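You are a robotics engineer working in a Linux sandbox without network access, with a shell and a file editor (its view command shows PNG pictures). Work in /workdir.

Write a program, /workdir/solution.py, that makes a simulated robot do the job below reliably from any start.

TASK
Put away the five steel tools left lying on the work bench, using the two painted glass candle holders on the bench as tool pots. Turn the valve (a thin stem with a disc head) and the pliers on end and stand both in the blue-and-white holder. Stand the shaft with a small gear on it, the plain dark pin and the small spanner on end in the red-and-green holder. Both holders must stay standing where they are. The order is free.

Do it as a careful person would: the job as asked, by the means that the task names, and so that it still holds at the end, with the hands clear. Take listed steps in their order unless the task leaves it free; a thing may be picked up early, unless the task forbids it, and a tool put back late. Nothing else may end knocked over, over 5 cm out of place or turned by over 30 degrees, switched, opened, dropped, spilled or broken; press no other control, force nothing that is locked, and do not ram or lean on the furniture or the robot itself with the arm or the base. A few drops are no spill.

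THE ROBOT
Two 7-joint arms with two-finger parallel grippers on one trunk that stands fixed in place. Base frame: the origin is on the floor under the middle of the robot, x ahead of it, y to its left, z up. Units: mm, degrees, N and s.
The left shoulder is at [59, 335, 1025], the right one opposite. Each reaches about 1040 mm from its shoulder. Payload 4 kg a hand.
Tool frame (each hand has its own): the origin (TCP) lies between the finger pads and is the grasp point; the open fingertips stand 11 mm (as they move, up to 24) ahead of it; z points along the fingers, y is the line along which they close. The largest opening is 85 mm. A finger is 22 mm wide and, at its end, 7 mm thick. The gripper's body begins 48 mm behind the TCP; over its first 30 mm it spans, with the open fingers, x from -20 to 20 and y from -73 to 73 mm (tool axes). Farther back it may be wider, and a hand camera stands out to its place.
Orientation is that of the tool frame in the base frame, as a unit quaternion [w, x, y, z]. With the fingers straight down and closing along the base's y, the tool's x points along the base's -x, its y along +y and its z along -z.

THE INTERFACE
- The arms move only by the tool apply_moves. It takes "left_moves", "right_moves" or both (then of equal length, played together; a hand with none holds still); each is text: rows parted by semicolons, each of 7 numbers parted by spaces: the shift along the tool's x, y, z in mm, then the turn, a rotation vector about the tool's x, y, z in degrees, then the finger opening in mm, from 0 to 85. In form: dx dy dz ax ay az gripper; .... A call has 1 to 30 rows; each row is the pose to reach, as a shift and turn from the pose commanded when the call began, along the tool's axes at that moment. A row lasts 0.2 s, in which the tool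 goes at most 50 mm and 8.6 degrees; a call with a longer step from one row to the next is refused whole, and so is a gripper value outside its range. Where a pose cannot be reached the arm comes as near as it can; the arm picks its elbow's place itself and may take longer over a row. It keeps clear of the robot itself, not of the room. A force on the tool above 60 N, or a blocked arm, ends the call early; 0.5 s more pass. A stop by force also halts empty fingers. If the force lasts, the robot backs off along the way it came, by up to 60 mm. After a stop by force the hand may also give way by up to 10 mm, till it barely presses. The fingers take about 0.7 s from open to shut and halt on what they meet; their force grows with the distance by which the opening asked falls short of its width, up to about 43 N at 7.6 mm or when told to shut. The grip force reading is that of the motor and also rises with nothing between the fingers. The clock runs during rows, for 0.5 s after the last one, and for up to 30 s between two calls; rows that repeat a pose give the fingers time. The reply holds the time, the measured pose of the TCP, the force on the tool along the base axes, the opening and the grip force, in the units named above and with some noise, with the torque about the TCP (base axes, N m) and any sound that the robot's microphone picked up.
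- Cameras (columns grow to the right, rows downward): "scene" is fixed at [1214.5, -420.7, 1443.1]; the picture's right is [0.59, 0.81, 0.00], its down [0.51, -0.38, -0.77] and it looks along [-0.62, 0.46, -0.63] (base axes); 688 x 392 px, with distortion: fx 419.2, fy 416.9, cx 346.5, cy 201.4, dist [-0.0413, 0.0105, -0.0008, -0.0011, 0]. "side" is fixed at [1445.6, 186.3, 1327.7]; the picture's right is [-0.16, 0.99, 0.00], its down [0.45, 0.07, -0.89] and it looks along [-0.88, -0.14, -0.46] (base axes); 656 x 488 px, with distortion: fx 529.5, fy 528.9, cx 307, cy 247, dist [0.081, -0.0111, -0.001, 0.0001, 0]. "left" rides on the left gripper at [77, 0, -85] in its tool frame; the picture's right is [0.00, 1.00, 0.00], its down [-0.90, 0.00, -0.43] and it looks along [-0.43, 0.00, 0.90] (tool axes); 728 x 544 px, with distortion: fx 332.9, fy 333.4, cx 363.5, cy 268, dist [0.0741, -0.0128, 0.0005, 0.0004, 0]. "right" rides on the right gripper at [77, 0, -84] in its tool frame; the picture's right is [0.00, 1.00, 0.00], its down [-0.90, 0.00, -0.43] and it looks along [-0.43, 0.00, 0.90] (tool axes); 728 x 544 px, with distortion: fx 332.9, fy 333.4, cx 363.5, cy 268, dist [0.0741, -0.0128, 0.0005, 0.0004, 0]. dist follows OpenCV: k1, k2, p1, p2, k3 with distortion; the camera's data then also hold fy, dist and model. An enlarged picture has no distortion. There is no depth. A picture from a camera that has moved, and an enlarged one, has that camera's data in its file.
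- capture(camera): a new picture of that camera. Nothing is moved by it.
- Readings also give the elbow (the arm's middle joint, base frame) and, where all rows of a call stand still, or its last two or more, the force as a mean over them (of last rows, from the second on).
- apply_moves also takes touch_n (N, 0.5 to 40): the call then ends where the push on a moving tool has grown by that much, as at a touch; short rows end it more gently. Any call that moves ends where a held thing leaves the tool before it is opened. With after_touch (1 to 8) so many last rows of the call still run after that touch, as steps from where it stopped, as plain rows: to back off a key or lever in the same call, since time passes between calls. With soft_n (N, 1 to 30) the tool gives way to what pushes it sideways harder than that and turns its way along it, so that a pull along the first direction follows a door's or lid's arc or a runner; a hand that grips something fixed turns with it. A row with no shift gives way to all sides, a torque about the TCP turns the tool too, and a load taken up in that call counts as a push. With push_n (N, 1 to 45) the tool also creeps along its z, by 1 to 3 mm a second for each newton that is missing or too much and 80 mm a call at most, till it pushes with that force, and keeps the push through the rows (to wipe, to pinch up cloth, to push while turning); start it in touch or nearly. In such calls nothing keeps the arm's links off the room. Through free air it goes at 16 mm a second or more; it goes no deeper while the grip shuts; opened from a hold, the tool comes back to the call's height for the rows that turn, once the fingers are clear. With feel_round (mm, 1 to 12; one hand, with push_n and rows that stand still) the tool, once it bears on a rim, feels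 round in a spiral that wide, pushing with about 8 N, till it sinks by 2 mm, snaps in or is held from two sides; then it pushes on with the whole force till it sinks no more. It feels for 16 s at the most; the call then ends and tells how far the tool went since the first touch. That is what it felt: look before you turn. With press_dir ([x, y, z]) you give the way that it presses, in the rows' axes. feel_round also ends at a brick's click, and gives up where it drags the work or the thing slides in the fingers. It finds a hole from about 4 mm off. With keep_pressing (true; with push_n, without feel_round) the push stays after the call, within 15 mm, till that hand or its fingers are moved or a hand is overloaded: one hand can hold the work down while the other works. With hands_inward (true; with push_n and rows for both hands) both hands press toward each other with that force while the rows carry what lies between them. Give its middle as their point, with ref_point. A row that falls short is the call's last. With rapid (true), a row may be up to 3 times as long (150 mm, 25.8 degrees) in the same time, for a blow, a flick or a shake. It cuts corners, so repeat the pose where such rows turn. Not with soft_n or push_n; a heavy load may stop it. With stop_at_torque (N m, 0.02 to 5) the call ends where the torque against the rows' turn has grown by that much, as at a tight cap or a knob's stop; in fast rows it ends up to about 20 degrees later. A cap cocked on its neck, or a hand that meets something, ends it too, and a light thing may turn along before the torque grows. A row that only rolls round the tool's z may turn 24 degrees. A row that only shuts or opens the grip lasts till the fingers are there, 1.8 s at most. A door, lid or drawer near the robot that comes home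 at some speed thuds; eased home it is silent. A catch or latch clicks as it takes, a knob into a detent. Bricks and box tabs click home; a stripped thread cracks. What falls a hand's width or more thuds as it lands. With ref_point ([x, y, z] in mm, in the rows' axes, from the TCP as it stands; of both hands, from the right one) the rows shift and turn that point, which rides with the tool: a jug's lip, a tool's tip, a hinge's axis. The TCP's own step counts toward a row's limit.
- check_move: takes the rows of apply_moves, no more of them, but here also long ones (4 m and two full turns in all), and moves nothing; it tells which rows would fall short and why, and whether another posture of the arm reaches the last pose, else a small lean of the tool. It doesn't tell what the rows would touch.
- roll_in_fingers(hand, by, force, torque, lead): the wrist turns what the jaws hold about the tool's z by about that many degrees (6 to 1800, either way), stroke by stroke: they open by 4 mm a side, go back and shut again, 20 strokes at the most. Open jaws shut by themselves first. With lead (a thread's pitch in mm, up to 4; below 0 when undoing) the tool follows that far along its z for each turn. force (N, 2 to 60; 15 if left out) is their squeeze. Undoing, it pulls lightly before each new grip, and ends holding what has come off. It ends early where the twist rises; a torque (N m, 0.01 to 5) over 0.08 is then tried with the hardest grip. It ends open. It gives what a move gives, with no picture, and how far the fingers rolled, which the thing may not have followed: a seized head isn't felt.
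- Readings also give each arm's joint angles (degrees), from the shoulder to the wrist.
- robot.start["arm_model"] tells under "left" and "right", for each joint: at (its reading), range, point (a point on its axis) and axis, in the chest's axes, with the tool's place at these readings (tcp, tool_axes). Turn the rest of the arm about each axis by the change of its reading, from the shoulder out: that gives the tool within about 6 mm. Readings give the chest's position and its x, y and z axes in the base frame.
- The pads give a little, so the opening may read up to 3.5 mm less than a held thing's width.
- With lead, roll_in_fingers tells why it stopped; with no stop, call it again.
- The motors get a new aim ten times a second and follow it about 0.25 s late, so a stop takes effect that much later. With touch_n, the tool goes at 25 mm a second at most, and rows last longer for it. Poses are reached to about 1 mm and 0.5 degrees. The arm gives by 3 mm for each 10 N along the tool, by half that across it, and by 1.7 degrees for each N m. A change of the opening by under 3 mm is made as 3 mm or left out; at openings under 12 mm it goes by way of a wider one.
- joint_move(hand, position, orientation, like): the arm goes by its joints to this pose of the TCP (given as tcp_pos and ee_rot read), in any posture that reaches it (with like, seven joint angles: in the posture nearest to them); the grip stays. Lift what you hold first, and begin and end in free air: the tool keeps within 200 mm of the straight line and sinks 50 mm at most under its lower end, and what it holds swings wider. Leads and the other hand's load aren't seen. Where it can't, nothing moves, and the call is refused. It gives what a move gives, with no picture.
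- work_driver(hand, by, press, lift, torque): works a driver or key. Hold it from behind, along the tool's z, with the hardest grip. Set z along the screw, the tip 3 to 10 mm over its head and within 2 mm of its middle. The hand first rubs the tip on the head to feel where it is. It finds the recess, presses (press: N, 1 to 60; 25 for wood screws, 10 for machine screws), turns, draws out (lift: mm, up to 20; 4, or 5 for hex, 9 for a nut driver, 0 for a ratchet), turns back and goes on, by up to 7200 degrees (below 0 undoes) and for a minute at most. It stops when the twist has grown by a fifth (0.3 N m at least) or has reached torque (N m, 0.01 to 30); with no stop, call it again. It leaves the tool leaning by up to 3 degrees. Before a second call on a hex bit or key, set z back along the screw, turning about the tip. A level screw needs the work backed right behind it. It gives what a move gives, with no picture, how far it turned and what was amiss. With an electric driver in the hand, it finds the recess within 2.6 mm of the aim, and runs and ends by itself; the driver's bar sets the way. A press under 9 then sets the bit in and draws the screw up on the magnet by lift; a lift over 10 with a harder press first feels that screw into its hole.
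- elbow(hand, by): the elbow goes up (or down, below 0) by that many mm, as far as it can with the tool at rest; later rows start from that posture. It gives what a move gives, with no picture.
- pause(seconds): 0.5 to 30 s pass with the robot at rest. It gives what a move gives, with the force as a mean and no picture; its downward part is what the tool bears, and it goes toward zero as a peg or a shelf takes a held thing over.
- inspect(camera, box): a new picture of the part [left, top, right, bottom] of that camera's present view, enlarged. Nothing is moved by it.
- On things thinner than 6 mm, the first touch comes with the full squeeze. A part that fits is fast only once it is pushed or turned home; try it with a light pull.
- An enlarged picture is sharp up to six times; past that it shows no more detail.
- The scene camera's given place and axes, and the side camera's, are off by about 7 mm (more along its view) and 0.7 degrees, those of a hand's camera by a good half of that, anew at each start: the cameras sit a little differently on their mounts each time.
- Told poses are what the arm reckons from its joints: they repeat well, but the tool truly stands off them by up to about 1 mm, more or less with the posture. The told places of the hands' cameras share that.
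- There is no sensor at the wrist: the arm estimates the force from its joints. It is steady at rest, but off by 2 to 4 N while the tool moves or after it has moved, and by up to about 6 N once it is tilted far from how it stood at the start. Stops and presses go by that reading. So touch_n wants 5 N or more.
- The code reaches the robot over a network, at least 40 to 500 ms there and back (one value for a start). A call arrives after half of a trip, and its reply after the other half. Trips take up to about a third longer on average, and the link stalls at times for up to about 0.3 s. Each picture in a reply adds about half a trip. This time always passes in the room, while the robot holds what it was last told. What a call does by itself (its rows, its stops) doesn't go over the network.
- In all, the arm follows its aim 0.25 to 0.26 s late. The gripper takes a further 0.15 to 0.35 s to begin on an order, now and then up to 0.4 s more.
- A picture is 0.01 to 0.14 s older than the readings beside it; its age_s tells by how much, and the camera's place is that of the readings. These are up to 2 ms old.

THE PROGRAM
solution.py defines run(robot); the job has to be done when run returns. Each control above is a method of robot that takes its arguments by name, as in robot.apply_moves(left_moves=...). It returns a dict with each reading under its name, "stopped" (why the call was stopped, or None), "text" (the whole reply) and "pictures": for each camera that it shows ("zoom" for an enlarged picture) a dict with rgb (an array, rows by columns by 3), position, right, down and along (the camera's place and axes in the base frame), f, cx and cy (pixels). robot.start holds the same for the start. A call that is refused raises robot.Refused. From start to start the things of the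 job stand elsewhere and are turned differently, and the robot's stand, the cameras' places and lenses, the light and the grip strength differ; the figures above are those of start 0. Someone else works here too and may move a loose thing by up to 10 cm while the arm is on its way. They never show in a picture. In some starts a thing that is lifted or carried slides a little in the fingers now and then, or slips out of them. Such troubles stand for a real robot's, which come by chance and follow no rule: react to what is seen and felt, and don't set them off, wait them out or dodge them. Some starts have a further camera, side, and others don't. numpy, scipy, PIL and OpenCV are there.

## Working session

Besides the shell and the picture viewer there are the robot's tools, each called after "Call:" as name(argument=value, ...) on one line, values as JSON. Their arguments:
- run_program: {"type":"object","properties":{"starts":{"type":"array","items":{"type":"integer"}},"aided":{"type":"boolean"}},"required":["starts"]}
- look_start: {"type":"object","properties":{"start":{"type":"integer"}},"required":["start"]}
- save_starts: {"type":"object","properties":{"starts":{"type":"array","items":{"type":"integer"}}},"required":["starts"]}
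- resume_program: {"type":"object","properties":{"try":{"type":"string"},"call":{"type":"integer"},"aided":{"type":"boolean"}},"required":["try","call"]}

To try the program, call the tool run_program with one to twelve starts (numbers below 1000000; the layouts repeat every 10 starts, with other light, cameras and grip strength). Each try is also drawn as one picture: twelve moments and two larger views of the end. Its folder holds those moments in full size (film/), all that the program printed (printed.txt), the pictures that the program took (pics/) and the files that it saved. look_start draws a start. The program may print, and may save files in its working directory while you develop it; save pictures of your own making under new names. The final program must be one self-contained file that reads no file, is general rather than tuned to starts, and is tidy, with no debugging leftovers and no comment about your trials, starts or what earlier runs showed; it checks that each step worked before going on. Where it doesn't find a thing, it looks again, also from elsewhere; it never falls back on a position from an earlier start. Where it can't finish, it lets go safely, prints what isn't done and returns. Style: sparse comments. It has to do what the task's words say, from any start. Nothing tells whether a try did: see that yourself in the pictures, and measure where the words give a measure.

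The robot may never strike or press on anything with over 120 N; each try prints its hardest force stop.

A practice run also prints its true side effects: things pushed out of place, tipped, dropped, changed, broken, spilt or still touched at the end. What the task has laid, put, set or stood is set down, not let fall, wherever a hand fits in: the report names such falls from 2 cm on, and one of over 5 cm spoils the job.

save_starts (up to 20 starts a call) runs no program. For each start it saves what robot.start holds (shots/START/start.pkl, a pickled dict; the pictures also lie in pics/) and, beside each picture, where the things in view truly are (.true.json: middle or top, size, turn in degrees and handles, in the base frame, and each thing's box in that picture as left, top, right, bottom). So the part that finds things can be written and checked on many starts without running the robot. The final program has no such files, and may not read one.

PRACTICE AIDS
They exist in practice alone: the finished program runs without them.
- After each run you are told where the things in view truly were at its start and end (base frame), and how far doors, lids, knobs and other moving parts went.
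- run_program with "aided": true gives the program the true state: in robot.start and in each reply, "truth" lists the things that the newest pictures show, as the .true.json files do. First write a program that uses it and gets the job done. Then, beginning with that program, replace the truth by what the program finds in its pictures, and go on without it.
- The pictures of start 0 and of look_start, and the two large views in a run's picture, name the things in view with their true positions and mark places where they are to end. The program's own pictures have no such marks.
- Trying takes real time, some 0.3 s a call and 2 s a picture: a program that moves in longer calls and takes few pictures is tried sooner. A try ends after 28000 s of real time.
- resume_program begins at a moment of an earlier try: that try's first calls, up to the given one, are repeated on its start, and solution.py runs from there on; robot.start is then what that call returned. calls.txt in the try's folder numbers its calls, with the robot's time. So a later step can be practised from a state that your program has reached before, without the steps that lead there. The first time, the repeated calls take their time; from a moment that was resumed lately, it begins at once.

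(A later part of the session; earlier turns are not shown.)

```bash
cd /workdir && cat src/50_plan.py
```

```text
import itertools
from types import SimpleNamespace

import numpy as np
from scipy.spatial import cKDTree


def bearing(v):
    return np.degrees(np.arctan2(v[1], v[0]))


def apart(a, b):
    return np.abs((np.subtract(a, b) + 180) % 360 - 180)


def rise_of(T):
    """The direction along a standing tool from its foot to its top."""
    return T[:3, 0] * np.sign(T[2, 0])


def tight(room, wanted):
    return max(0, wanted - room) ** 2 / wanted


class Scene:
    """What stands in the way, as it is known now."""

    def __init__(self, bench, holders, tools):
        self.bench = bench
        self.holders = [h for h in holders if h.centre is not None]
        self.tools = [t for t in tools if t.pose is not None]
        self.tree = cKDTree(np.vstack([carry(t.pose, t.points) for t in self.tools] + [np.zeros((1, 3))]))

    def to_holders(self, points):
        return np.min([h.distance(points) for h in self.holders] + [np.full(points.shape[:-1], 999.)], 0)

    def to_tools(self, points, within=120):
        return np.minimum(self.tree.query(points, distance_upper_bound=within)[0], within)

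    def room(self, centres, radii, within=120):
        return np.minimum(self.to_holders(centres), self.to_tools(centres, within)) - radii

    def hand_room(self, poses, opening):
        """Least clearance of the hand; its fingers may come down to the bench."""
        balls = hand_balls(opening)
        centres, radii = carry(poses, balls[:, :3]), balls[:, 3]
        body = radii > 10
        return min(self.room(centres[..., ~body, :], radii[~body], 18).min(), self.room(centres[..., body, :], radii[body], 64).min(),
                   (centres[..., body, 2] - radii[body]).min() - self.bench - 3)


def pinch_point(lean, side, width, height):
    """Middle of the pad's level section at a height over its lowest corner, in the tool frame."""
    s, c = np.sin(np.radians(abs(lean))), np.cos(np.radians(lean))
    run = min(22, height / max(s, 1e-6))
    return np.array([side * (1 if lean >= 0 else -1) * (run / 2 - 11), 0, tip_ahead(width) - (height - run * s / 2) / c])


def grasp_of(tool, choice, bench):
    """Hand pose for the grasp, and the tool's pose in the hand once the pads have squared it.

    The fingers lean toward the tool's foot; with side 1 the camera is on the foot's side too."""
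    end, x, width, lean, side, yaw, roll = choice
    toward_foot = unit(end * tool.pose[:3, 0] * [1, 1, 0])
    s, c = np.sin(np.radians(lean)), np.cos(np.radians(lean))
    z, across = s * toward_foot - c * UP, side * (c * toward_foot + s * UP)
    square = np.column_stack([across, np.cross(z, across), z])
    point = tool.pose[:3, 3] + x * tool.pose[:3, 0]
    opening = min(85, width + 16 + abs(yaw) / 3 + (x + 55) * np.radians(tool.gape))
    depth = point[2] - bench - 0.5 - (opening / 2 + 7) * abs(np.sin(np.radians(roll)))
    pinch = pinch_point(lean, side, width, max(1, depth))
    R = turn(UP, yaw) @ turn(toward_foot, roll) @ square
    return SimpleNamespace(choice=choice, end=end, width=width, opening=opening, pose=pose(R, point - R @ pinch), pinch=pinch,
                           held=np.linalg.inv(pose(square, point - square @ pinch)) @ tool.pose)


def grasps(arms, tool, scene, grips, leans):
    """Grasps within reach, cheapest first."""
    out = []
    skews = [(yaw, 0) for yaw in (0, 7, -7, 14, -14)]
    if not tool.flat:
        skews += [(yaw, roll) for yaw in (14, -14, 22, -22) for roll in (6, -6)]
    for (end, x, width, cost), lean, side, (yaw, roll), arm in itertools.product(grips, leans, (1, -1), skews, arms):
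        g = grasp_of(tool, (end, x, width, lean, side, yaw, roll), scene.bench)
        stretch = arm.chain.stretch(g.pose)
        if stretch < REACH + 8:
            g.arm = arm
            g.cost = cost + 0.7 * leans.index(lean) + (side < 0) + abs(yaw) / 4 + abs(roll) / 2 + max(0, stretch - 690) / 30
            out.append(g)
    return sorted(out, key=lambda g: g.cost)


def approach(g, scene):
    """Adds the way to a grasp and its cost; false if there is none."""
    chain = g.arm.chain
    g.look = chain.drawn_in(shifted(g.pose, 50 * UP - 45 * g.pose[:3, 2]))
    way = [g.look, shifted(g.pose, 8 * UP), g.pose, chain.drawn_in(shifted(g.pose, 50 * UP))]
    room = min(scene.hand_room(between(way, 10), g.opening), scene.hand_room(g.look, 85) - 3)
    g.postures = chain.postures(way, g.arm.joints) if room > 1.5 else []
    g.cost += tight(room, 7)
    return bool(g.postures)


def stances(tool, holder, g):
    """Poses of the tool in a holder at the origin, leaning on the rim toward +x, the hand's heading twisted from that.

    The foot stands near the wall, since a tool that leans far slides on the glass."""
    held_z = unit(g.held[2, :3] * [0, 1, 1])
    own = np.column_stack([[-g.end, 0, 0], held_z, np.cross([-g.end, 0, 0], held_z)])
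    twists = (0,) if tool.stands else [way + by for way in (0, 180) for by in (0, 15, -15, 30, -30, 50, -50)]
    for offset, twist in itertools.product(tool.offsets, twists):
        best = None
        for lean in (0,) if tool.stands else np.arange(3, 20, 0.5):
            up = turn([0, 1, 0], lean) @ UP
            out = unit(heading(twist) - up * (heading(twist) @ up))
            T = pose(np.column_stack([up, out, np.cross(up, out)]) @ own.T, [offset, 0, holder.FLOOR] + up * tool.half)
            T[2, 3] += holder.FLOOR - carry(T, tool.points)[:, 2].min()
            if holder.distance(carry(T, tool.points) + holder.centre).min() < 1:
                break
            best = T, lean
        if best:
            askew = min(apart(twist, 0), apart(twist, 180))
            yield best[0], askew / (20 if tool.flat else 35) + max(0, best[1] - 8) / 1.5


def placement(tool, holder, g, scene, near, shunned=(), limit=np.inf, like=None):
    """The best way to stand the held tool in the holder, or None."""
    chain, from_tool = g.arm.chain, np.linalg.inv(g.held)
    inside = [t for t in scene.tools if t.stored and t.holder == holder.name]
    taken = [bearing(rise_of(t.pose)) for t in inside if not t.stands]
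    slots = [s for s in tool.slots if all(apart(s, a) > 40 for a in taken)] or tool.slots
    options = []
    for local, cost in stances(tool, holder, g):
        for direction in range(-175, 180, 10):
            T = pose(turn(UP, direction), holder.centre) @ local
            P = T @ from_tool
            stretch = chain.stretch(shifted(P, (holder.HEIGHT + 8) * UP))
            if stretch < REACH and P[2, 2] < 0.05:
                foot = T[:3, 3] - rise_of(T) * tool.half
                extra = sum(4 * max(0, 1 - np.linalg.norm(foot - f) / 12) for f in shunned)
                extra += 0 if like is None else np.abs(P[:3, :3] - like[:3, :3]).max() * 4
                options.append((cost + extra + min(apart(slots, direction).min() / 20, 3) + max(0, stretch - 690) / 30, direction, T, P, foot))
    release, rated = g.width + 9, []
    for cost, direction, T, P, foot in sorted(options, key=lambda o: o[0])[:400]:
        if cost > min([limit] + [r[0] + 0.7 for r in rated]):
            break
        away = shifted(P, 55 * unit(0.5 * UP - P[:3, 2]))
        room = scene.hand_room(between([P, away], 10), release)
        if room < 1:
            continue
        ways = []
        for inward in (0, -5) if tool.stands else (3, 7, 12):
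            aside = -inward * heading(direction)
            way = [shifted(P, aside + (holder.HEIGHT + 8) * UP), shifted(P, aside + 16 * UP), shifted(P, 5 * rise_of(T))]
            poses = between(way + [P], 8)
            points = carry(poses @ g.held, tool.points)
            walls = scene.to_holders(points).min(1)
            ways.append((tight(min(room, scene.hand_room(poses, g.width)), 6) + 0.6 * tight(scene.to_tools(points, 9).min() - 1, 7)
                         + tight(walls[:-4].min(), 6) + 3 * tight(walls.min(), 1) + abs(inward) / 100, way))
        squeeze, way = min(ways, key=lambda w: w[0])
        rated.append((cost + squeeze, SimpleNamespace(tool_pose=T, pose=P, way=way, away=away, release=release, foot=foot)))
    top = max([holder.centre[2] + holder.HEIGHT + 15] + [carry(t.pose, t.points)[:, 2].max() for t in inside])
    outward, best = unit((holder.centre - chain.shoulder) * [1, 1, 0]), None
    for cost, p in sorted(rated, key=lambda r: r[0])[:6]:
        if best and cost > best.cost:
            break
        p.stage = chain.drawn_in(shifted(p.pose, (top + 15 - p.foot[2]) * UP - 25 * outward))
        p.postures = chain.postures([p.stage] + p.way + [p.pose, p.away], near)
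        if p.postures:
            p.cost = cost + 0.3 * p.postures[0][0]
            best = p if best is None or p.cost < best.cost else best
    return best


def plan_transfer(arms, tool, holder, scene, others, failed=(), limit=14):
    """The cheapest grasp from which the tool can be stood in its holder, or None."""
    best, places = None, {}
    for g in grasps(arms, tool, scene, tool.grips, tool.leans):
        if g.cost + 1.2 > limit:
            break
        if not approach(g, scene):
            continue
        hold = g.arm, g.choice[:5]
        if hold not in places:
            places[hold] = placement(tool, holder, g, others, g.postures[0][2], limit=limit - g.cost)
        g.place = places[hold]
        if g.place:
            total = g.cost + 0.3 * g.postures[0][0] + g.place.cost + 2 * failed.count((g.arm, g.choice[:4]))
            if total < limit:
                best, limit = g, total
    return best


def resting_places(arm, tool, held, holder, scene, bench_map, near):
    """Bare places to lay a held tool, handiest for its next grasp first: (tool pose, way down, postures)."""
    axis = np.linspace(-tool.half, tool.half, 7)[:, None] * [1, 0, 0]
    from_tool, options = np.linalg.inv(held), []
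    for x, y, yaw in itertools.product(range(600, 800, 25), range(-520, 521, 40), range(0, 360, 30)):
        T = tool.lying(x, y, yaw, scene.bench)
        if (T @ from_tool)[2, 2] > 0:
            T = T @ np.diag([1., -1, -1, 1])
        if arm.chain.stretch(T @ from_tool) < REACH - 10:
            awkward = min(apart(yaw + 90 - 90 * end, 0) / 40 + cost for end, _, _, cost in tool.grips)
            options.append((awkward + np.hypot(x - 680, (y - holder.centre[1]) / 3) / 60, T))
    if not options:
        return
    poses = np.array([T for _, T in sorted(options, key=lambda o: o[0])])
    points = carry(poses, axis)
    clear = (bench_map.at(bench_map.bare, points) > 26) & (bench_map.at(bench_map.top, points) > 45) & (scene.room(points, 0) > 50)
    for T in poses[clear.all(1)][:40]:
        P = T @ from_tool
        way = [arm.chain.drawn_in(shifted(P, 50 * UP)), P]
        if scene.hand_room(between(way, 10), 60) > 5:
            postures = arm.chain.postures(way, near)
            if postures:
                yield T, way, postures


def arm_gap(centres, radii, other, postures):
    theirs, sizes = other.chain.balls(postures, 85)
    big, mine = sizes > 5.5, radii > 5.5
    theirs, sizes = theirs[:, big].reshape(-1, 3), np.tile(sizes[big], len(postures))
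    return (np.linalg.norm(centres[:, mine, None] - theirs, axis=-1) - sizes - radii[mine, None]).min((1, 2)) - 12


DETOURS = sorted(itertools.product((0, 70, -70, -150), (0, 90, -90), (0, 35, 70, 110, 160)),
                 key=lambda d: d[2] + 0.5 * abs(d[1]) + (0.5 * d[0] if d[0] > 0 else -0.9 * d[0]))


def route(arm, other, goal, scene, extra=0):
    """Postures that lead to the goal with the hand near a straight line, as low as is clear; or None."""
    chain, start = arm.chain, arm.joints
    held = None if arm.tool is None else carry(arm.held, arm.tool.points[::6])
    wrong = [h for h in scene.holders if arm.tool is not None and h.name != arm.tool.holder]

    def room(q):
        centres, radii = chain.balls(q, arm.width, held)
        things = np.minimum(scene.room(centres, radii, 85), centres[..., 2] - radii - scene.bench).min(1)
        return np.minimum(things, arm_gap(centres, radii, other, other.joints[None]))

    ends = chain.forward(np.array([start, goal]))[0][:, :3, 3]
    at_ends, fallback = room(np.array([start, goal])), None
    for detour in DETOURS:
        n = max(int(np.abs(goal - start).max() / 0.8) + 1, int(np.linalg.norm(ends[1] - ends[0]) / 260) + 1, 3 if any(detour) else 1) + extra
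        t = np.arange(n + 1)[:, None] / n
        way = start + t * (goal - start)
        if n > 1:
            T = chain.forward(way)[0]
            T[:, :3, 3] = ends[0] + t * (ends[1] - ends[0]) + detour * np.minimum(1, 3.5 * np.minimum(t, 1 - t))
            q, ok = chain.solve(np.array([chain.drawn_in(x) for x in T]), way)
            ok[[0, -1]] = False
            ok &= np.abs(q - way).max(1) < 0.9
            way[ok] = q[ok]
        dense = np.vstack([np.linspace(a, b, 12) for a, b in zip(way, way[1:])])
        T = chain.forward(dense)[0]
        tcp = T[:, :3, 3]
        wanted = np.min([np.full(len(dense), 24.)] + [r - 3 + 0.15 * np.linalg.norm(tcp - e, axis=1) for r, e in zip(at_ends, ends)], 0)
        if tcp[:, 0].max() < max(ends[:, 0].max(), 780) + 50 and (room(dense) > wanted).all():
            if all(np.linalg.norm(carry(T, held)[..., :2] - h.centre[:2], axis=-1).min() > 45 for h in wrong):
                return way[1:]
            fallback = way[1:] if fallback is None else fallback
    return fallback


def lookouts(arm, target, across):
    """Hand poses from which the camera sees the target against the bench, looking along +-across; cheapest first."""
    out = []
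    for azimuth, distance, pitch, roll in itertools.product(range(-180, 180, 15), (300, 380, 460), (30, 42), (0, 180)):
        place = target - distance * (np.cos(np.radians(pitch)) * heading(azimuth) - np.sin(np.radians(pitch)) * UP)
        T = camera_at(place, azimuth, 90 - pitch + (17 if roll else -17), roll)
        if 380 < arm.chain.stretch(T) < 705 and place[0] < 860:
            out.append((8 * (1 - abs(unit(target - place) @ across)) + distance / 200, T))
    return sorted(out, key=lambda o: o[0])
```

```bash
cd /workdir && cat src/60_job.py; cat dev/rec.py dev/build.py dev/replay.py dev/lib.py dev/lg.sh dev/sim.py
```

```text
import numpy as np

# Camera place, azimuth, tilt and roll for the left hand; mirrored for the right.
OWN_SIDE = [((440, 340, 1150), -5, 18, 0), ((690, 270, 1160), -20, 14, -90), ((560, 300, 1200), 0, 26, 180)]
MIDDLE = ((660, 70, 1160), -25, 22, 180)
PARKED = ((500, 400, 1200), 0, 25, 180)


def station(arm, place, azimuth, tilt, roll):
    return camera_at(np.multiply(place, [1, arm.side, 1]), azimuth * arm.side, tilt, roll * arm.side)


class Job:
    def __init__(self, robot):
        readings = dict(robot.start)
        self.arms = [Arm(robot, name, readings) for name in ('left', 'right')]
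        self.holders = {'red': Holder('red', 1.05), 'blue': Holder('blue', 1)}
        self.tools = make_tools()
        self.calibration, self.felt, self.wood = None, False, {}

    @property
    def bench(self):
        return self.calibration.x[12]

    def other(self, arm):
        return self.arms[arm is self.arms[0]]

    def scene(self, without=None):
        return Scene(self.bench, self.holders.values(), [t for t in self.tools if t is not without])

    def look(self, arm, target=None, radius=0):
        view = View(arm.picture(target, radius), arm.name, arm.mount)
        fingers = hand_balls(arm.width)
        fingers = fingers[(fingers[:, 2] > -95) & (fingers[:, 0] < 30)]
        view.hide(carry(arm.pose, fingers[:, :3]), fingers[:, 3] + 3)
        other = self.other(arm)
        centres, radii = other.chain.balls(other.joints[None], other.width)
        centres = carry(other.pose @ np.linalg.inv(other.chain.forward(other.joints[None])[0][0]), centres[0])
        ahead = (centres - view.pos) @ view.rot[:, 2] > 60
        view.hide(centres[ahead], radii[ahead] + 3)
        if self.wood:
            view.set_wood(self.wood[arm.name])
        keep(view)  #D
        return view

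    def travel(self, arm, goal, postures=None):
        if postures is None:
            postures = arm.chain.postures([goal], arm.joints)
        for _, q, _ in postures[:3]:
            way = route(arm, self.other(arm), q, self.scene()) if self.calibration else [q]
            if way is not None:
                log('travel', arm.name, len(way), np.degrees(q).round(), goal[:3, 3].round())  #D
                for step in way[:-1]:
                    arm.swing(step)
                return arm.swing(q, goal)
        raise Trouble(f'no clear way for the {arm.name} arm')

    def park(self, arm):
        goal = station(arm, *PARKED)
        if np.abs(arm.pose - goal).max() > 3:
            self.travel(arm, goal)

    def survey(self):
        views = []
        for arm in self.arms:
            for place in OWN_SIDE:
                self.travel(arm, station(arm, *place))
                views.append(self.look(arm))
        for arm in self.arms:
            self.travel(arm, station(arm, *MIDDLE))
            views.append(self.look(arm))
            self.park(arm)
        self.calibration = Calibration(views)
        for arm in self.arms:
            arm.mount = self.calibration.mount(arm.name)
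            self.wood[arm.name] = np.median(np.vstack([v.bench_colours(self.bench) for v in views if v.hand == arm.name]), 0)
        for view in views:
            view.set_wood(self.wood[view.hand])
        log('bench', self.bench, self.calibration.x)  #D
        for holder in self.holders.values():
            quality, centre = standing_holder(views, holder, self.bench)
            holder.centre = centre if quality > 0.28 else None
            log(holder.name, round(quality, 2), centre, off(holder, centre))  #D
        self.spot(views, self.tools)

    def spot(self, views, tools, near=None, span=0):
        """Finds lying tools; no two things share a place."""
        found = [(quality, tool, T) for tool in tools for quality, T in lying_tools(views, tool, self.bench, near, span)]
        for tool in tools:
            tool.pose = None
        for quality, tool, T in sorted(found, key=lambda f: -f[0]):
            points = carry(T, tool.points)
            if tool.pose is None and quality > 0.38 and np.mean(self.scene().room(points, 0) < 4) < 0.2:
                tool.pose, tool.last_seen = T, T[:3, 3]
                log('spot', tool.name, round(quality, 2), T[:3, 3], round(bearing(T[:, 0]), 1), off(tool, T))  #D

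    def feel_bench(self, arm, g):
        """Lowers the fingertips onto the bench and off it again; gives the height at which they touched."""
        tips = np.array([[x, y, tip_ahead(arm.width)] for x in (-11, 11) for y in (-arm.width / 2 - 7, arm.width / 2 + 7)])
        touched = arm.line(shifted(g.pose, -10 * UP), step=1, touch_n=7)
        height = carry(arm.pose, tips)[:, 2].min()
        log('touch', round(height, 2), touched, arm.read('contact_force'))  #D
        arm.nudge(3 * UP)
        if not touched or height > self.bench + (2.5 if self.felt else 8):
            raise Trouble('the fingers did not come down on the bench')
        if not self.felt:
            before, self.felt = self.bench, True
            self.calibration.fit(felt_height=height - 0.3)
            for a in self.arms:
                a.mount = self.calibration.mount(a.name)
            for holder in self.scene().holders:
                holder.centre[2] += self.bench - before
            for tool in self.scene().tools:
                tool.pose[2, 3] += self.bench - before
        return height

    def aim(self, tool, g, span):
        """Looks at the tool from where the hand is, and gives the same grasp at the place seen."""
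        before = tool.pose
        self.spot([self.look(g.arm)], [tool], before[:3, 3], span)
        if tool.pose is None or np.linalg.norm(carry(tool.pose, tool.points) - carry(before, tool.points), axis=1).max() > 9:
            raise Trouble(f'the {tool.name} is not where it was')
        fresh = grasp_of(tool, g.choice, self.bench)
        g.pose, g.held = fresh.pose, fresh.held

    def pick(self, tool, g):
        arm = g.arm
        self.park(self.other(arm))
        arm.opening = 85
        self.travel(arm, g.look, g.postures)
        self.aim(tool, g, 120)
        arm.fingers(g.opening)
        arm.go(shifted(g.pose, 12 * UP), touch_n=12)
        height = self.feel_bench(arm, g)
        self.aim(tool, g, 90)
        lift = (height - self.bench) * UP
        arm.go(shifted(g.pose, lift))
        arm.fingers(0)
        log('grip', arm.width, g.width, arm.read('finger_force'), arm.read('contact_force'), arm.pose[:3, 3] - g.pose[:3, 3])  #D
        if not g.width - 4 < arm.width < g.width + 4:
            raise Trouble(f'the fingers missed the {tool.name}')
        arm.tool, arm.held, tool.pose = tool, g.held, None
        arm.go(arm.chain.drawn_in(shifted(g.pose, 60 * UP)), step=15)

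    def post(self, observer, arm, p, target):
        """Brings the free hand to where it sees across the other's pads."""
        busy = np.vstack([arm.joints, p.postures[0][1], p.postures[0][2]])
        options = []
        for cost, T in lookouts(observer, target, unit(p.pose[:3, 1] * [1, 1, 0]))[:60]:
            for strain, q, _ in observer.chain.postures([T], observer.joints)[:1]:
                centres, radii = observer.chain.balls(q[None], 85)
                if arm_gap(centres, radii, arm, busy)[0] > 45 and self.scene().room(centres, radii).min() > 50:
                    options.append((cost + 0.25 * strain, T, q))
            if len(options) > 7:
                break
        for cost, T, q in sorted(options, key=lambda o: o[0]):
            if route(observer, arm, q, self.scene()) is not None:
                log('post', round(cost, 1), (target - carry(T, CAMERA[None])[0]).round(), p.pose[:3, 1])  #D
                return self.travel(observer, T, [(0, q, q)])

    def measure(self, g, holder):
        """Updates the holder's place and the way the tool sits in the fingers; gives how far its foot is off."""
        arm, tool = g.arm, g.arm.tool
        views = [self.look(arm), self.look(self.other(arm), (arm.pose[:3, 3] + holder.centre + 20 * UP) / 2, 150)]
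        quality, centre = fit_holder(views, holder, self.bench, holder.centre, 12)
        log('holder', round(quality, 2), centre - holder.centre, off(holder, centre))  #D
        if quality > 0.25:
            holder.centre = centre
        quality, held = fit_held(views, tool, arm.pose, g.held, g.pinch)
        log('in hand', off(tool, arm.pose @ g.held), off(tool, arm.pose @ held))  #D
        draw(views, [(tool.pieces, arm.pose @ held), (holder.pieces, pose(np.eye(3), holder.centre))])  #D
        before = g.held
        if quality > 0.35:
            arm.held = g.held = held
        return np.linalg.norm(carry(g.held, tool.points) - carry(before, tool.points), axis=1).max()

    def stand(self, tool, g):
        arm, holder, p, shunned = g.arm, self.holders[tool.holder], g.place, []
        self.travel(arm, p.stage, p.postures)
        self.post(self.other(arm), arm, p, holder.centre + 110 * UP)
        for _ in range(4):
            self.measure(g, holder)
            p = placement(tool, holder, g, self.scene(), arm.joints, shunned, like=p.pose)
            if p is None:
                break
            log('place', round(p.cost, 1), 'lean', np.degrees(np.arccos(p.up[2])).round(), 'dir', bearing(p.up).round(), p.foot - holder.centre)  #D
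            if np.abs(p.postures[0][1] - arm.joints).max() > 0.5:
                self.travel(arm, p.stage, p.postures)
            arm.go(p.way[0], touch_n=12)
            stopped = arm.line(p.way[1], step=5, touch_n=8) or arm.line(p.way[2], step=2, touch_n=8)
            stopped = stopped or arm.line(shifted(p.pose, -10 * p.up), step=1, touch_n=6)
            height = arm.pose[2, 3] - p.pose[2, 3]
            log('floor', round(height, 1), stopped, arm.read('contact_force'), arm.width)  #D
            self.look(self.other(arm), holder.centre + 70 * UP, 100)  #D
            log('down', off(tool, p.tool_pose))  #D
            if stopped and height < 12:
                arm.nudge(0.5 * UP)
                arm.fingers(p.release)
                arm.tool, tool.pose, tool.stored = None, p.tool_pose, True
                arm.go(p.away, step=8)
                arm.go(arm.chain.drawn_in(shifted(p.away, 50 * UP)))
                arm.fingers(85)
                views = [self.look(arm), self.look(self.other(arm), holder.centre + 70 * UP, 100)]
                draw(views, [(t.pieces, t.pose) for t in self.tools if t.stored and t.holder == tool.holder])  #D
                log('stood', [(t.name, off(t, t.pose)) for t in self.tools if t.stored and t.holder == tool.holder], off(holder, holder.centre))  #D
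                return
            shunned.append(p.foot)
            arm.go(p.way[0], step=8)
            arm.go(p.stage)
        raise Trouble(f'the {tool.name} did not go into its holder')

    def viewpoints(self, near):
        """Ever more views: from where the hands are, from over the place, from all round."""
        views = [self.look(arm) for arm in self.arms]
        yield views
        arms = sorted(self.arms, key=lambda arm: -arm.side * near[1])
        place = (np.clip(near[0] - 40, 520, 720), np.clip(arms[0].side * near[1], 60, 520), self.bench + 350)
        for arm, spots in ((arms[0], [(place, -20 * (place[1] < 200), 22, 180), *OWN_SIDE, MIDDLE]), (arms[1], [MIDDLE, *OWN_SIDE])):
            self.park(self.other(arm))
            for spot in spots:
                try:
                    self.travel(arm, station(arm, *spot))
                except Trouble:
                    continue
                views.append(self.look(arm))
                yield views

    def search(self, tool):
        for views in self.viewpoints(tool.last_seen):
            self.spot(views, [tool])
            if tool.pose is not None:
                return
        raise Trouble(f'the {tool.name} was not found')

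    def recover(self):
        """Leaves both hands empty, open and clear of the bench."""
        for arm in self.arms:
            if arm.tool is not None:
                arm.tool.last_seen = arm.pose[:3, 3]
                tool, arm.tool = arm.tool, None
                arm.wait(1.5)
                log('lost', arm.width, arm.pose[:3, 3], off(tool, arm.pose @ arm.held))  #D
            elif arm.opening == 0:
                arm.fingers(arm.width + 16)
            rise = self.bench + 130 - arm.pose[2, 3]
            if rise > 0:
                arm.line(arm.chain.drawn_in(shifted(arm.pose, rise * UP)), step=15)
            if arm.opening < 85:
                arm.fingers(85)

    def put_away(self, tool):
        if tool.pose is None:
            self.search(tool)
        g = plan_transfer(self.arms, tool, self.holders[tool.holder], self.scene(), self.scene(tool))
        if g is None:
            raise Trouble(f'no way to take the {tool.name}')
        log('PLAN', tool.name, g.arm.name, g.choice, round(g.cost, 1), round(g.place.cost, 1))  #D
        self.pick(tool, g)
        self.stand(tool, g)


def run(robot):
    job = Job(robot)
    job.survey()
    for tool in job.tools:
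        for _ in range(5):
            try:
                job.put_away(tool)
                break
            except Trouble as why:
                log('TROUBLE', why)  #D
                job.recover()
    for arm in job.arms:
        job.park(arm)
# dev only: logging and recording
import pickle as _pk, time as _tm, traceback as _tb, os as _os
np.set_printoptions(suppress=True, precision=1, linewidth=220)
_NAMES={'gear shaft':'pinion shaft','pin':'steel drift pin','spanner':'old spanner','valve':'engine valve','pliers':'pair of pliers'}
class _S: calls=[]; truth=None; t=0; f=None; n=0; out='.'; t0=_tm.time()
def log(*a):
    if _S.f is None: _S.f=open(_S.out+'/log.txt','w')
    a=[round(float(x),2) if isinstance(x,(float,np.floating)) else x for x in a]
    print('%d %.0f|'%(len(_S.calls),_S.t),*a,file=_S.f,flush=True)
def keep(view): view.call=len(_S.calls)
def off(thing,T):
    if not _S.truth or T is None: return ''
    if isinstance(thing,Holder):
        c=[t for t in _S.truth if t['name']=='candle holder' and (t['size'][0]==48)==(thing.name=='blue')]
        return 'err%s'%(T[:2]-c[0]['top'][:2]) if c else 'unseen'
    c=[t for t in _S.truth if t['name']==_NAMES[thing.name]]
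    if not c: return 'unseen'
    return 'err%s tilt %s/%.0f'%(T[:3,3]-c[0]['centre'],c[0].get('tilt'),np.degrees(np.arcsin(abs(T[2,0]))))
def draw(views,things):
    ims=[]
    for v in views:
        im=np.where(v.free[...,None]>0,v.rgb[...,::-1],v.rgb[...,::-1]//4*3+np.uint8([0,0,50])).astype(np.uint8).copy()
        for pieces,T in things:
            o=Outline(v,pieces,T)
            for p in v.project(carry(T,o.points)): cv2.circle(im,(int(round(p[0])),int(round(p[1]))),1,(0,255,0),-1)
        ims.append(cv2.resize(im,(728,544)))
    cv2.imwrite(_S.out+'/d%03d.jpg'%len(_S.calls),np.hstack(ims))
class _Rec:
    def __init__(s,r): s._r=r; s.start=r.start; s.Refused=r.Refused; _S.truth=r.start.get('truth')
    def __getattr__(s,name):
        f=getattr(s._r,name)
        def call(**k):
            try: r=f(**k)
            except s.Refused as e:
                _S.calls.append((name,k,str(e))); log('REFUSED',name,str(e)[:200]); raise
            _S.calls.append((name,k,dict(r)))
            _S.t=r.get('time_s',_S.t)
            if r.get('pictures') and 'truth' in r: _S.truth=r['truth']
            if r.get('stopped') and not k.get('touch_n'): log('STOP',name,r['stopped'])
            for l in r.get('text','').split('\n'):
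                if 'sound' in l.lower() or 'heard' in l.lower(): log('SOUND',l)
            return r
        return call
_run=run
def run(robot):
    try: _run(_Rec(robot))
    except Exception:
        log(_tb.format_exc()); print(_tb.format_exc()[-400:])
    finally:
        log('END real %.0f cpu %.0f'%(_tm.time()-_S.t0,_tm.process_time()))
        if _S.out=='.': _pk.dump((dict(robot.start),_S.calls),open('calls.pkl','wb'))
import glob,re,sys
dev='final' not in sys.argv
imports,body=set(),[]
for f in sorted(glob.glob('/workdir/src/[0-8]*.py')):
    lines=[]
    for l in open(f).read().split('\n'):
        if re.match(r'(import|from) \S+',l): imports.add(l)
        elif dev or not l.endswith('#D'): lines.append(l)
    body.append('\n'.join(lines).strip('\n'))
std=[l for l in imports if l.split()[1] in('itertools','types','copy','dataclasses')]
key=lambda l:(l.startswith('from'),l.split()[1])
head='"""Stands five steel tools on end in two candle holders."""\n'+'\n'.join(sorted(std,key=key))+'\n\n'+'\n'.join(sorted(imports-set(std),key=key))+'\n\n'
text=head+'\n\n\n'.join(body)+'\n'
if dev: text+='\n\n'+open('/workdir/dev/rec.py').read()
for a in sys.argv[1:]:
    if a.endswith('.py'): text+='\n\n'+open(a).read()
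open('/workdir/solution.py','w').write(text); compile(text,'solution.py','exec'); print(len(text.split('\n')),'lines')
"""replay(run_dir, upto): runs that try's own solution.py on its recorded replies; gives its globals and the Job."""
import pickle,sys,os,gc
class Stop(BaseException): pass
class Fake:
    class Refused(Exception): pass
    def __init__(s,d,upto):
        s.start,s.calls=pickle.load(open(d+'/calls.pkl','rb')); s.i=0; s.upto=upto
    def __getattr__(s,name):
        def call(**k):
            if s.i>=min(s.upto,len(s.calls)): raise Stop
            n,kk,r=s.calls[s.i]; s.i+=1
            if n!=name: print('DIVERGED at',s.i,n,name); raise Stop
            if isinstance(r,str): raise s.Refused(r)
            return r
        return call
def replay(d,upto,src=None):
    G={}; exec(compile(open(src or d+'/solution.py').read(),'solution.py','exec'),G)
    os.makedirs('/tmp/rp',exist_ok=True); G['_S'].out='/tmp/rp'
    frames={}
    try: G['_run'](G['_Rec'](Fake(d,upto)))
    except Stop:
        tb=sys.exc_info()[2]
        while tb: frames[tb.tb_frame.f_code.co_name]=dict(tb.tb_frame.f_locals); tb=tb.tb_next
    return G,frames
import glob,pickle,time,sys,json
for _f in sorted(glob.glob('/workdir/src/[1-8]*.py')): exec(compile(open(_f).read(),_f,'exec'))
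from mont import mont
np.set_printoptions(suppress=True,linewidth=200,precision=2)
NAMES={'gear shaft':'pinion shaft','pin':'steel drift pin','spanner':'old spanner','valve':'engine valve','pliers':'pair of pliers'}
def hide_own(v,opening=85):
    R=v.told_rot@np.array([[0,1,0],[-.9026,0,-.4305],[-.4305,0,.9026]])
    T=pose(R,v.told_pos-R@CAMERA); b=hand_balls(opening); b=b[(b[:,2]>-95)&(b[:,0]<30)]
    v.hide(carry(T,b[:,:3]),b[:,3]+4)
#!/bin/bash
cut -c1-400 $1/log.txt | sed 's/stopped in row.*tool got/T/' | cut -c1-190 | grep -v '| travel' | tail -n +${2:-9}
import sys; sys.path.insert(0,'/workdir/dev')
from lib import *
class FakeRobot:
    Refused=Exception
    def __init__(s,n): s.start=pickle.load(open(f'/workdir/shots/{n}/start.pkl','rb'))
def world(n):
    rb=FakeRobot(n); rd=dict(rb.start); arms=[Arm(rb,h,rd) for h in('left','right')]
    for a in arms: rd[a.name+'_joint angles']=[-51,-2,-34,106,-10,53,21]
    th=json.load(open(f'/workdir/shots/{n}/pics/000_scene.true.json'))['things']
    T={t['name']:t for t in th}
    H={'blue':Holder('blue',1),'red':Holder('red',1.05)}
    for t in th:
        if t['name']=='candle holder': H['blue' if t['size'][0]==48 else 'red'].centre=np.array([*t['top'][:2],800.])
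    tools=make_tools()
    for t in tools:
        c=T[NAMES[t.name]]['centre']; t.pose=t.lying(c[0],c[1]-(3.5 if t.name=='pliers' else 0),92 if t.name=='valve' else 0,800)
    return rd,arms,H,tools
if __name__=='__main__':
  for n in map(int,sys.argv[1:]):
    rd,arms,H,tools=world(n); print('layout',n)
    for t in tools:
        t0=time.time()
        sc=Scene(800,H.values(),tools); ot=Scene(800,H.values(),[x for x in tools if x is not t])
        g=plan_transfer(arms,t,H[t.holder],sc,ot)
        if g is None: print('  ',t.name,'NONE'); continue
        p=g.place; up=rise_of(p.tool_pose)
        print('  ',t.name[:6],g.arm.name[0],g.choice,'c %.1f %.1f'%(g.cost,p.cost),'lean %.0f dir %.0f'%(np.degrees(np.arccos(up[2])),bearing(up)),'az %.0f pitch %.0f'%(bearing(p.pose[:3,2]),-np.degrees(np.arcsin(p.pose[2,2]))),'room %.1f'%ot.hand_room(between([p.pose,p.away],5),p.release),'dq',np.degrees(np.abs(p.postures[0][1]-g.postures[0][2]).max()).round(),'%.1fs'%(time.time()-t0))
        t.pose=p.tool_pose; t.stored=True
```

View /workdir/start0/pics/000_side.png

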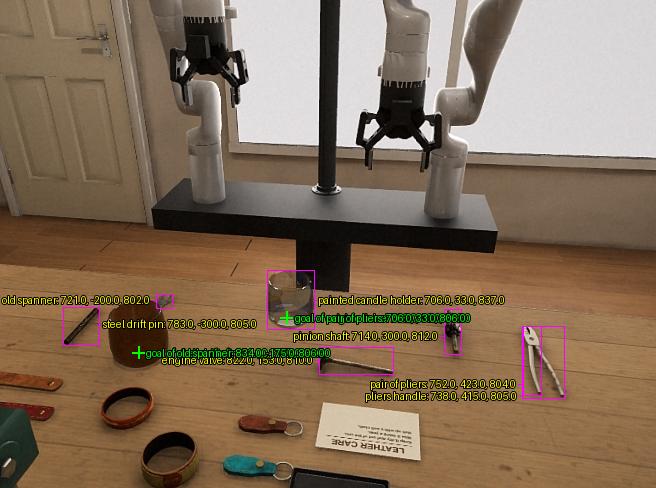

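```bash
cd /workdir && ls runs runs/007* | head -80; dev/lg.sh runs/$(ls runs | grep '^007' | head -1) | head -70
```

```text
runs:
002_start0
003_start3
004_start3
005_start0
005_start1
005_start14
005_start15
005_start16
005_start17
005_start18
005_start19
005_start2
005_start23
005_start32
005_start47
006_start0
006_start3
007_start0
007_start10
007_start3
007_start7

runs/007_start0:
calls.pkl
calls.txt
d034.jpg
d046.jpg
d103.jpg
d115.jpg
d133.jpg
d145.jpg
film
film.png
log.txt
pics
printed.txt
solution.py

runs/007_start10:
calls.pkl
calls.txt
film
film.png
log.txt
pics
printed.txt
solution.py

runs/007_start3:
calls.pkl
calls.txt
d034.jpg
d046.jpg
d063.jpg
d075.jpg
d094.jpg
d106.jpg
d126.jpg
d138.jpg
d160.jpg
d169.jpg
d178.jpg
d190.jpg
film
film.png
log.txt
pics
printed.txt
solution.py

runs/007_start7:
calls.pkl
calls.txt
d034.jpg
d043.jpg
d052.jpg
d064.jpg
d092.jpg
d104.jpg
18 38| PLAN spanner right (1, -33, 23.6, 45, 1, 0, 0) 0.8 1.4
21 61| spot spanner 0.91 [ 719.3 -199.1  804.5] 0.0 err[-1.7  0.9  2.5] tilt 90/0
24 73| touch 800.6 T [ 1.2 -1.5  0.2]
26 74| spot spanner 0.86 [ 721.1 -198.8  802.3] -0.1 err[0.1 1.2 0.3] tilt 90/0
28 77| grip 24.1 23.6 42.4 [ 1.5 -0.3 -1.3] [-0.2 -0.3 -0.2]
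34 88| holder 0.36 [-0.7 -0.3  0. ] err[-2.1 -0. ]
34 88| held [ 1.  -0.  -4.9  1.1] 0.62 0.31
34 88| in hand err[-0.9 -0.8  0.4] tilt 13/75 err[ 1.   1.  -1.2] tilt 13/80
34 88| place 1.3 lean 12.0 dir 20.0 [14.1  5.1  6.4]
38 100| floor -0.1 T [ 1.2  0.  -0.8] 23.5
39 100| down err[2.6 1.6 0.6] tilt 16/78
46 107| stood [('spanner', 'err[20.6  7.6 11.6] tilt 42/78')] err[-2.1 -0. ]
46 107| PLAN pin right (-1, 37, 9, 35, 1, 0, 0) 0.0 4.5
50 119| spot pin 0.88 [ 782.5 -299.4  805. ] 179.9 err[-0.5  0.6 -0. ] tilt 90/0
53 131| touch 800.42 T [ 0.5  0.2 -0.8]
55 132| spot pin 0.85 [ 782.1 -299.1  805. ] -0.1 err[-0.9  0.9 -0. ] tilt 90/0
55 132| TROUBLE the pin is not where it was
57 136| PLAN pin right (1, -37, 9, 35, 1, 0, 0) 0.0 4.6
59 140| spot pin 0.87 [ 782.3 -299.2  805. ] 180.0 err[-0.7  0.8 -0. ] tilt 90/0
59 140| TROUBLE the pin is not where it was
59 140| PLAN pin right (-1, 37, 9, 35, 1, 0, 0) 0.0 4.5
61 145| spot pin 0.89 [ 782.6 -299.3  805. ] -0.0 err[-0.4  0.7 -0. ] tilt 90/0
61 145| TROUBLE the pin is not where it was
61 145| PLAN pin right (1, -37, 9, 35, 1, 0, 0) 0.0 4.6
63 149| spot pin 0.86 [ 782.5 -299.3  805. ] -179.8 err[-0.5  0.7 -0. ] tilt 90/0
63 149| TROUBLE the pin is not where it was
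63 149| PLAN pin right (-1, 37, 9, 35, 1, 0, 0) 0.0 4.5
65 153| spot pin 0.87 [ 782.5 -299.3  805. ] 179.9 err[-0.5  0.7 -0. ] tilt 90/0
68 164| touch 800.46 T [-0.7 -0.3 -0.6]
70 165| spot pin 0.85 [ 781.9 -299.   805. ] -0.1 err[-1.1  1.  -0. ] tilt 90/0
70 165| TROUBLE the pin is not where it was
72 170| PLAN gear shaft left (1, -36, 7.2, 25, 1, 0, 0) 0.8 2.6
78 184| spot gear shaft 0.67 [713.  299.5 811.8] -0.1 err[-1.  -0.5 -0.2] tilt 90/0
81 195| touch 800.04 T [ 0.7 -0.6  0.4]
83 196| spot gear shaft 0.51 [712.4 299.5 811.8] 179.4 err[-1.6 -0.5 -0.2] tilt 90/0
83 196| TROUBLE the gear shaft is not where it was
85 200| PLAN gear shaft left (-1, 40, 8, 25, 1, 0, 0) 0.8 3.6
87 204| spot gear shaft 0.66 [713.3 299.7 811.8] 0.3 err[-0.7 -0.3 -0.2] tilt 90/0
87 204| TROUBLE the gear shaft is not where it was
87 204| PLAN gear shaft left (1, -36, 7.2, 25, 1, 0, 0) 0.8 2.6
89 206| spot gear shaft 0.68 [713.4 299.5 811.8] 0.2 err[-0.6 -0.5 -0.2] tilt 90/0
92 218| touch 799.86 T [-0.1 -0.1  0.1]
94 219| spot gear shaft 0.53 [712.5 299.5 811.8] 0.2 err[-1.5 -0.5 -0.2] tilt 90/0
96 222| grip 9.3 7.2 43.0 [ 0.2 -0.5 -1.1] [ 0.2 -0.2 -0.5]
103 237| holder 0.52 [0.5 0.2 0. ] err[-1.6  0.2]
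103 237| held [ 5.3  0.7 -5.5  0.1] 0.16 0.3
103 237| in hand err[-0.6 -0.3  1.1] tilt 9/80 err[ 2.4 -1.9 -4.5] tilt 9/84
103 237| place 2.0 lean 10.0 dir -70.0 [ 3.1 -8.5  6.7]
107 250| floor -0.1 T [ 1.3 -0.3 -0.1] 9.3
108 250| down err[-0.1 -0.5  0.6] tilt 9/80
115 257| stood [('spanner', 'err[20.6  7.6 11.6] tilt 42/78'), ('gear shaft', 'err[-1.1  2.5  0.6] tilt 12/80')] err[-1.6  0.2]
115 257| PLAN valve left (-1, 34, 5.6, 35, 1, 14, 0) 4.3 0.9
119 269| spot valve 0.57 [822.5 152.7 810.5] 91.8 err[ 0.5 -0.3  0.5] tilt 82/8
122 281| touch 800.35 T [ 0.9 -1.9 -0.2]
124 282| spot valve 0.6 [822.5 153.2 810.5] 91.8 err[0.5 0.2 0.5] tilt 82/8
126 285| grip 6.1 5.6 41.3 [ 1.3 -2.   0.1] [ 0.7  0.3 -0. ]
133 298| holder 0.64 [-1.1 -0.5  0. ] err[-1.7 -0.5]
133 298| held [ 1.2 -0.4 -2.8  1.1] 0.26 0.4
133 298| in hand err[-3.5  1.   0.1] tilt 175/90 err[-1.2  1.4  1.3] tilt 175/87
133 298| place 0.3 lean 0.0 dir 0.0 [-7.5  2.7  6. ]
137 311| floor 0.3 T [1.6 0.1 0.3] 6.1
138 311| down err[-4.2  1.3 -0.7] tilt 176/90
145 318| stood [('valve', 'err[-6.2  1.3  0.3] tilt 180/90')] err[-1.7 -0.5]
145 318| PLAN pliers left (-1, 26, 32.5, -7, 1, 0, 0) 1.9 2.8
153 344| spot pliers 0.83 [751.4 419.6 804.3] 0.4 err[-0.6 -3.4  0.3] tilt 89/0
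156 356| touch 800.36 T [-0.7 -0.4  0.3]
158 357| spot pliers 0.63 [751.6 420.  804.3] 0.8 err[-0.4 -3.   0.3] tilt 89/0
160 360| grip 0.0 32.5 34.5 [ 1.9 -2.7  4. ] [ 0.7 -1.5  5. ]
160 360| TROUBLE the fingers missed the pliers
163 366| PLAN pliers left (-1, 26, 32.5, -7, 1, 0, 0) 1.9 2.8
```

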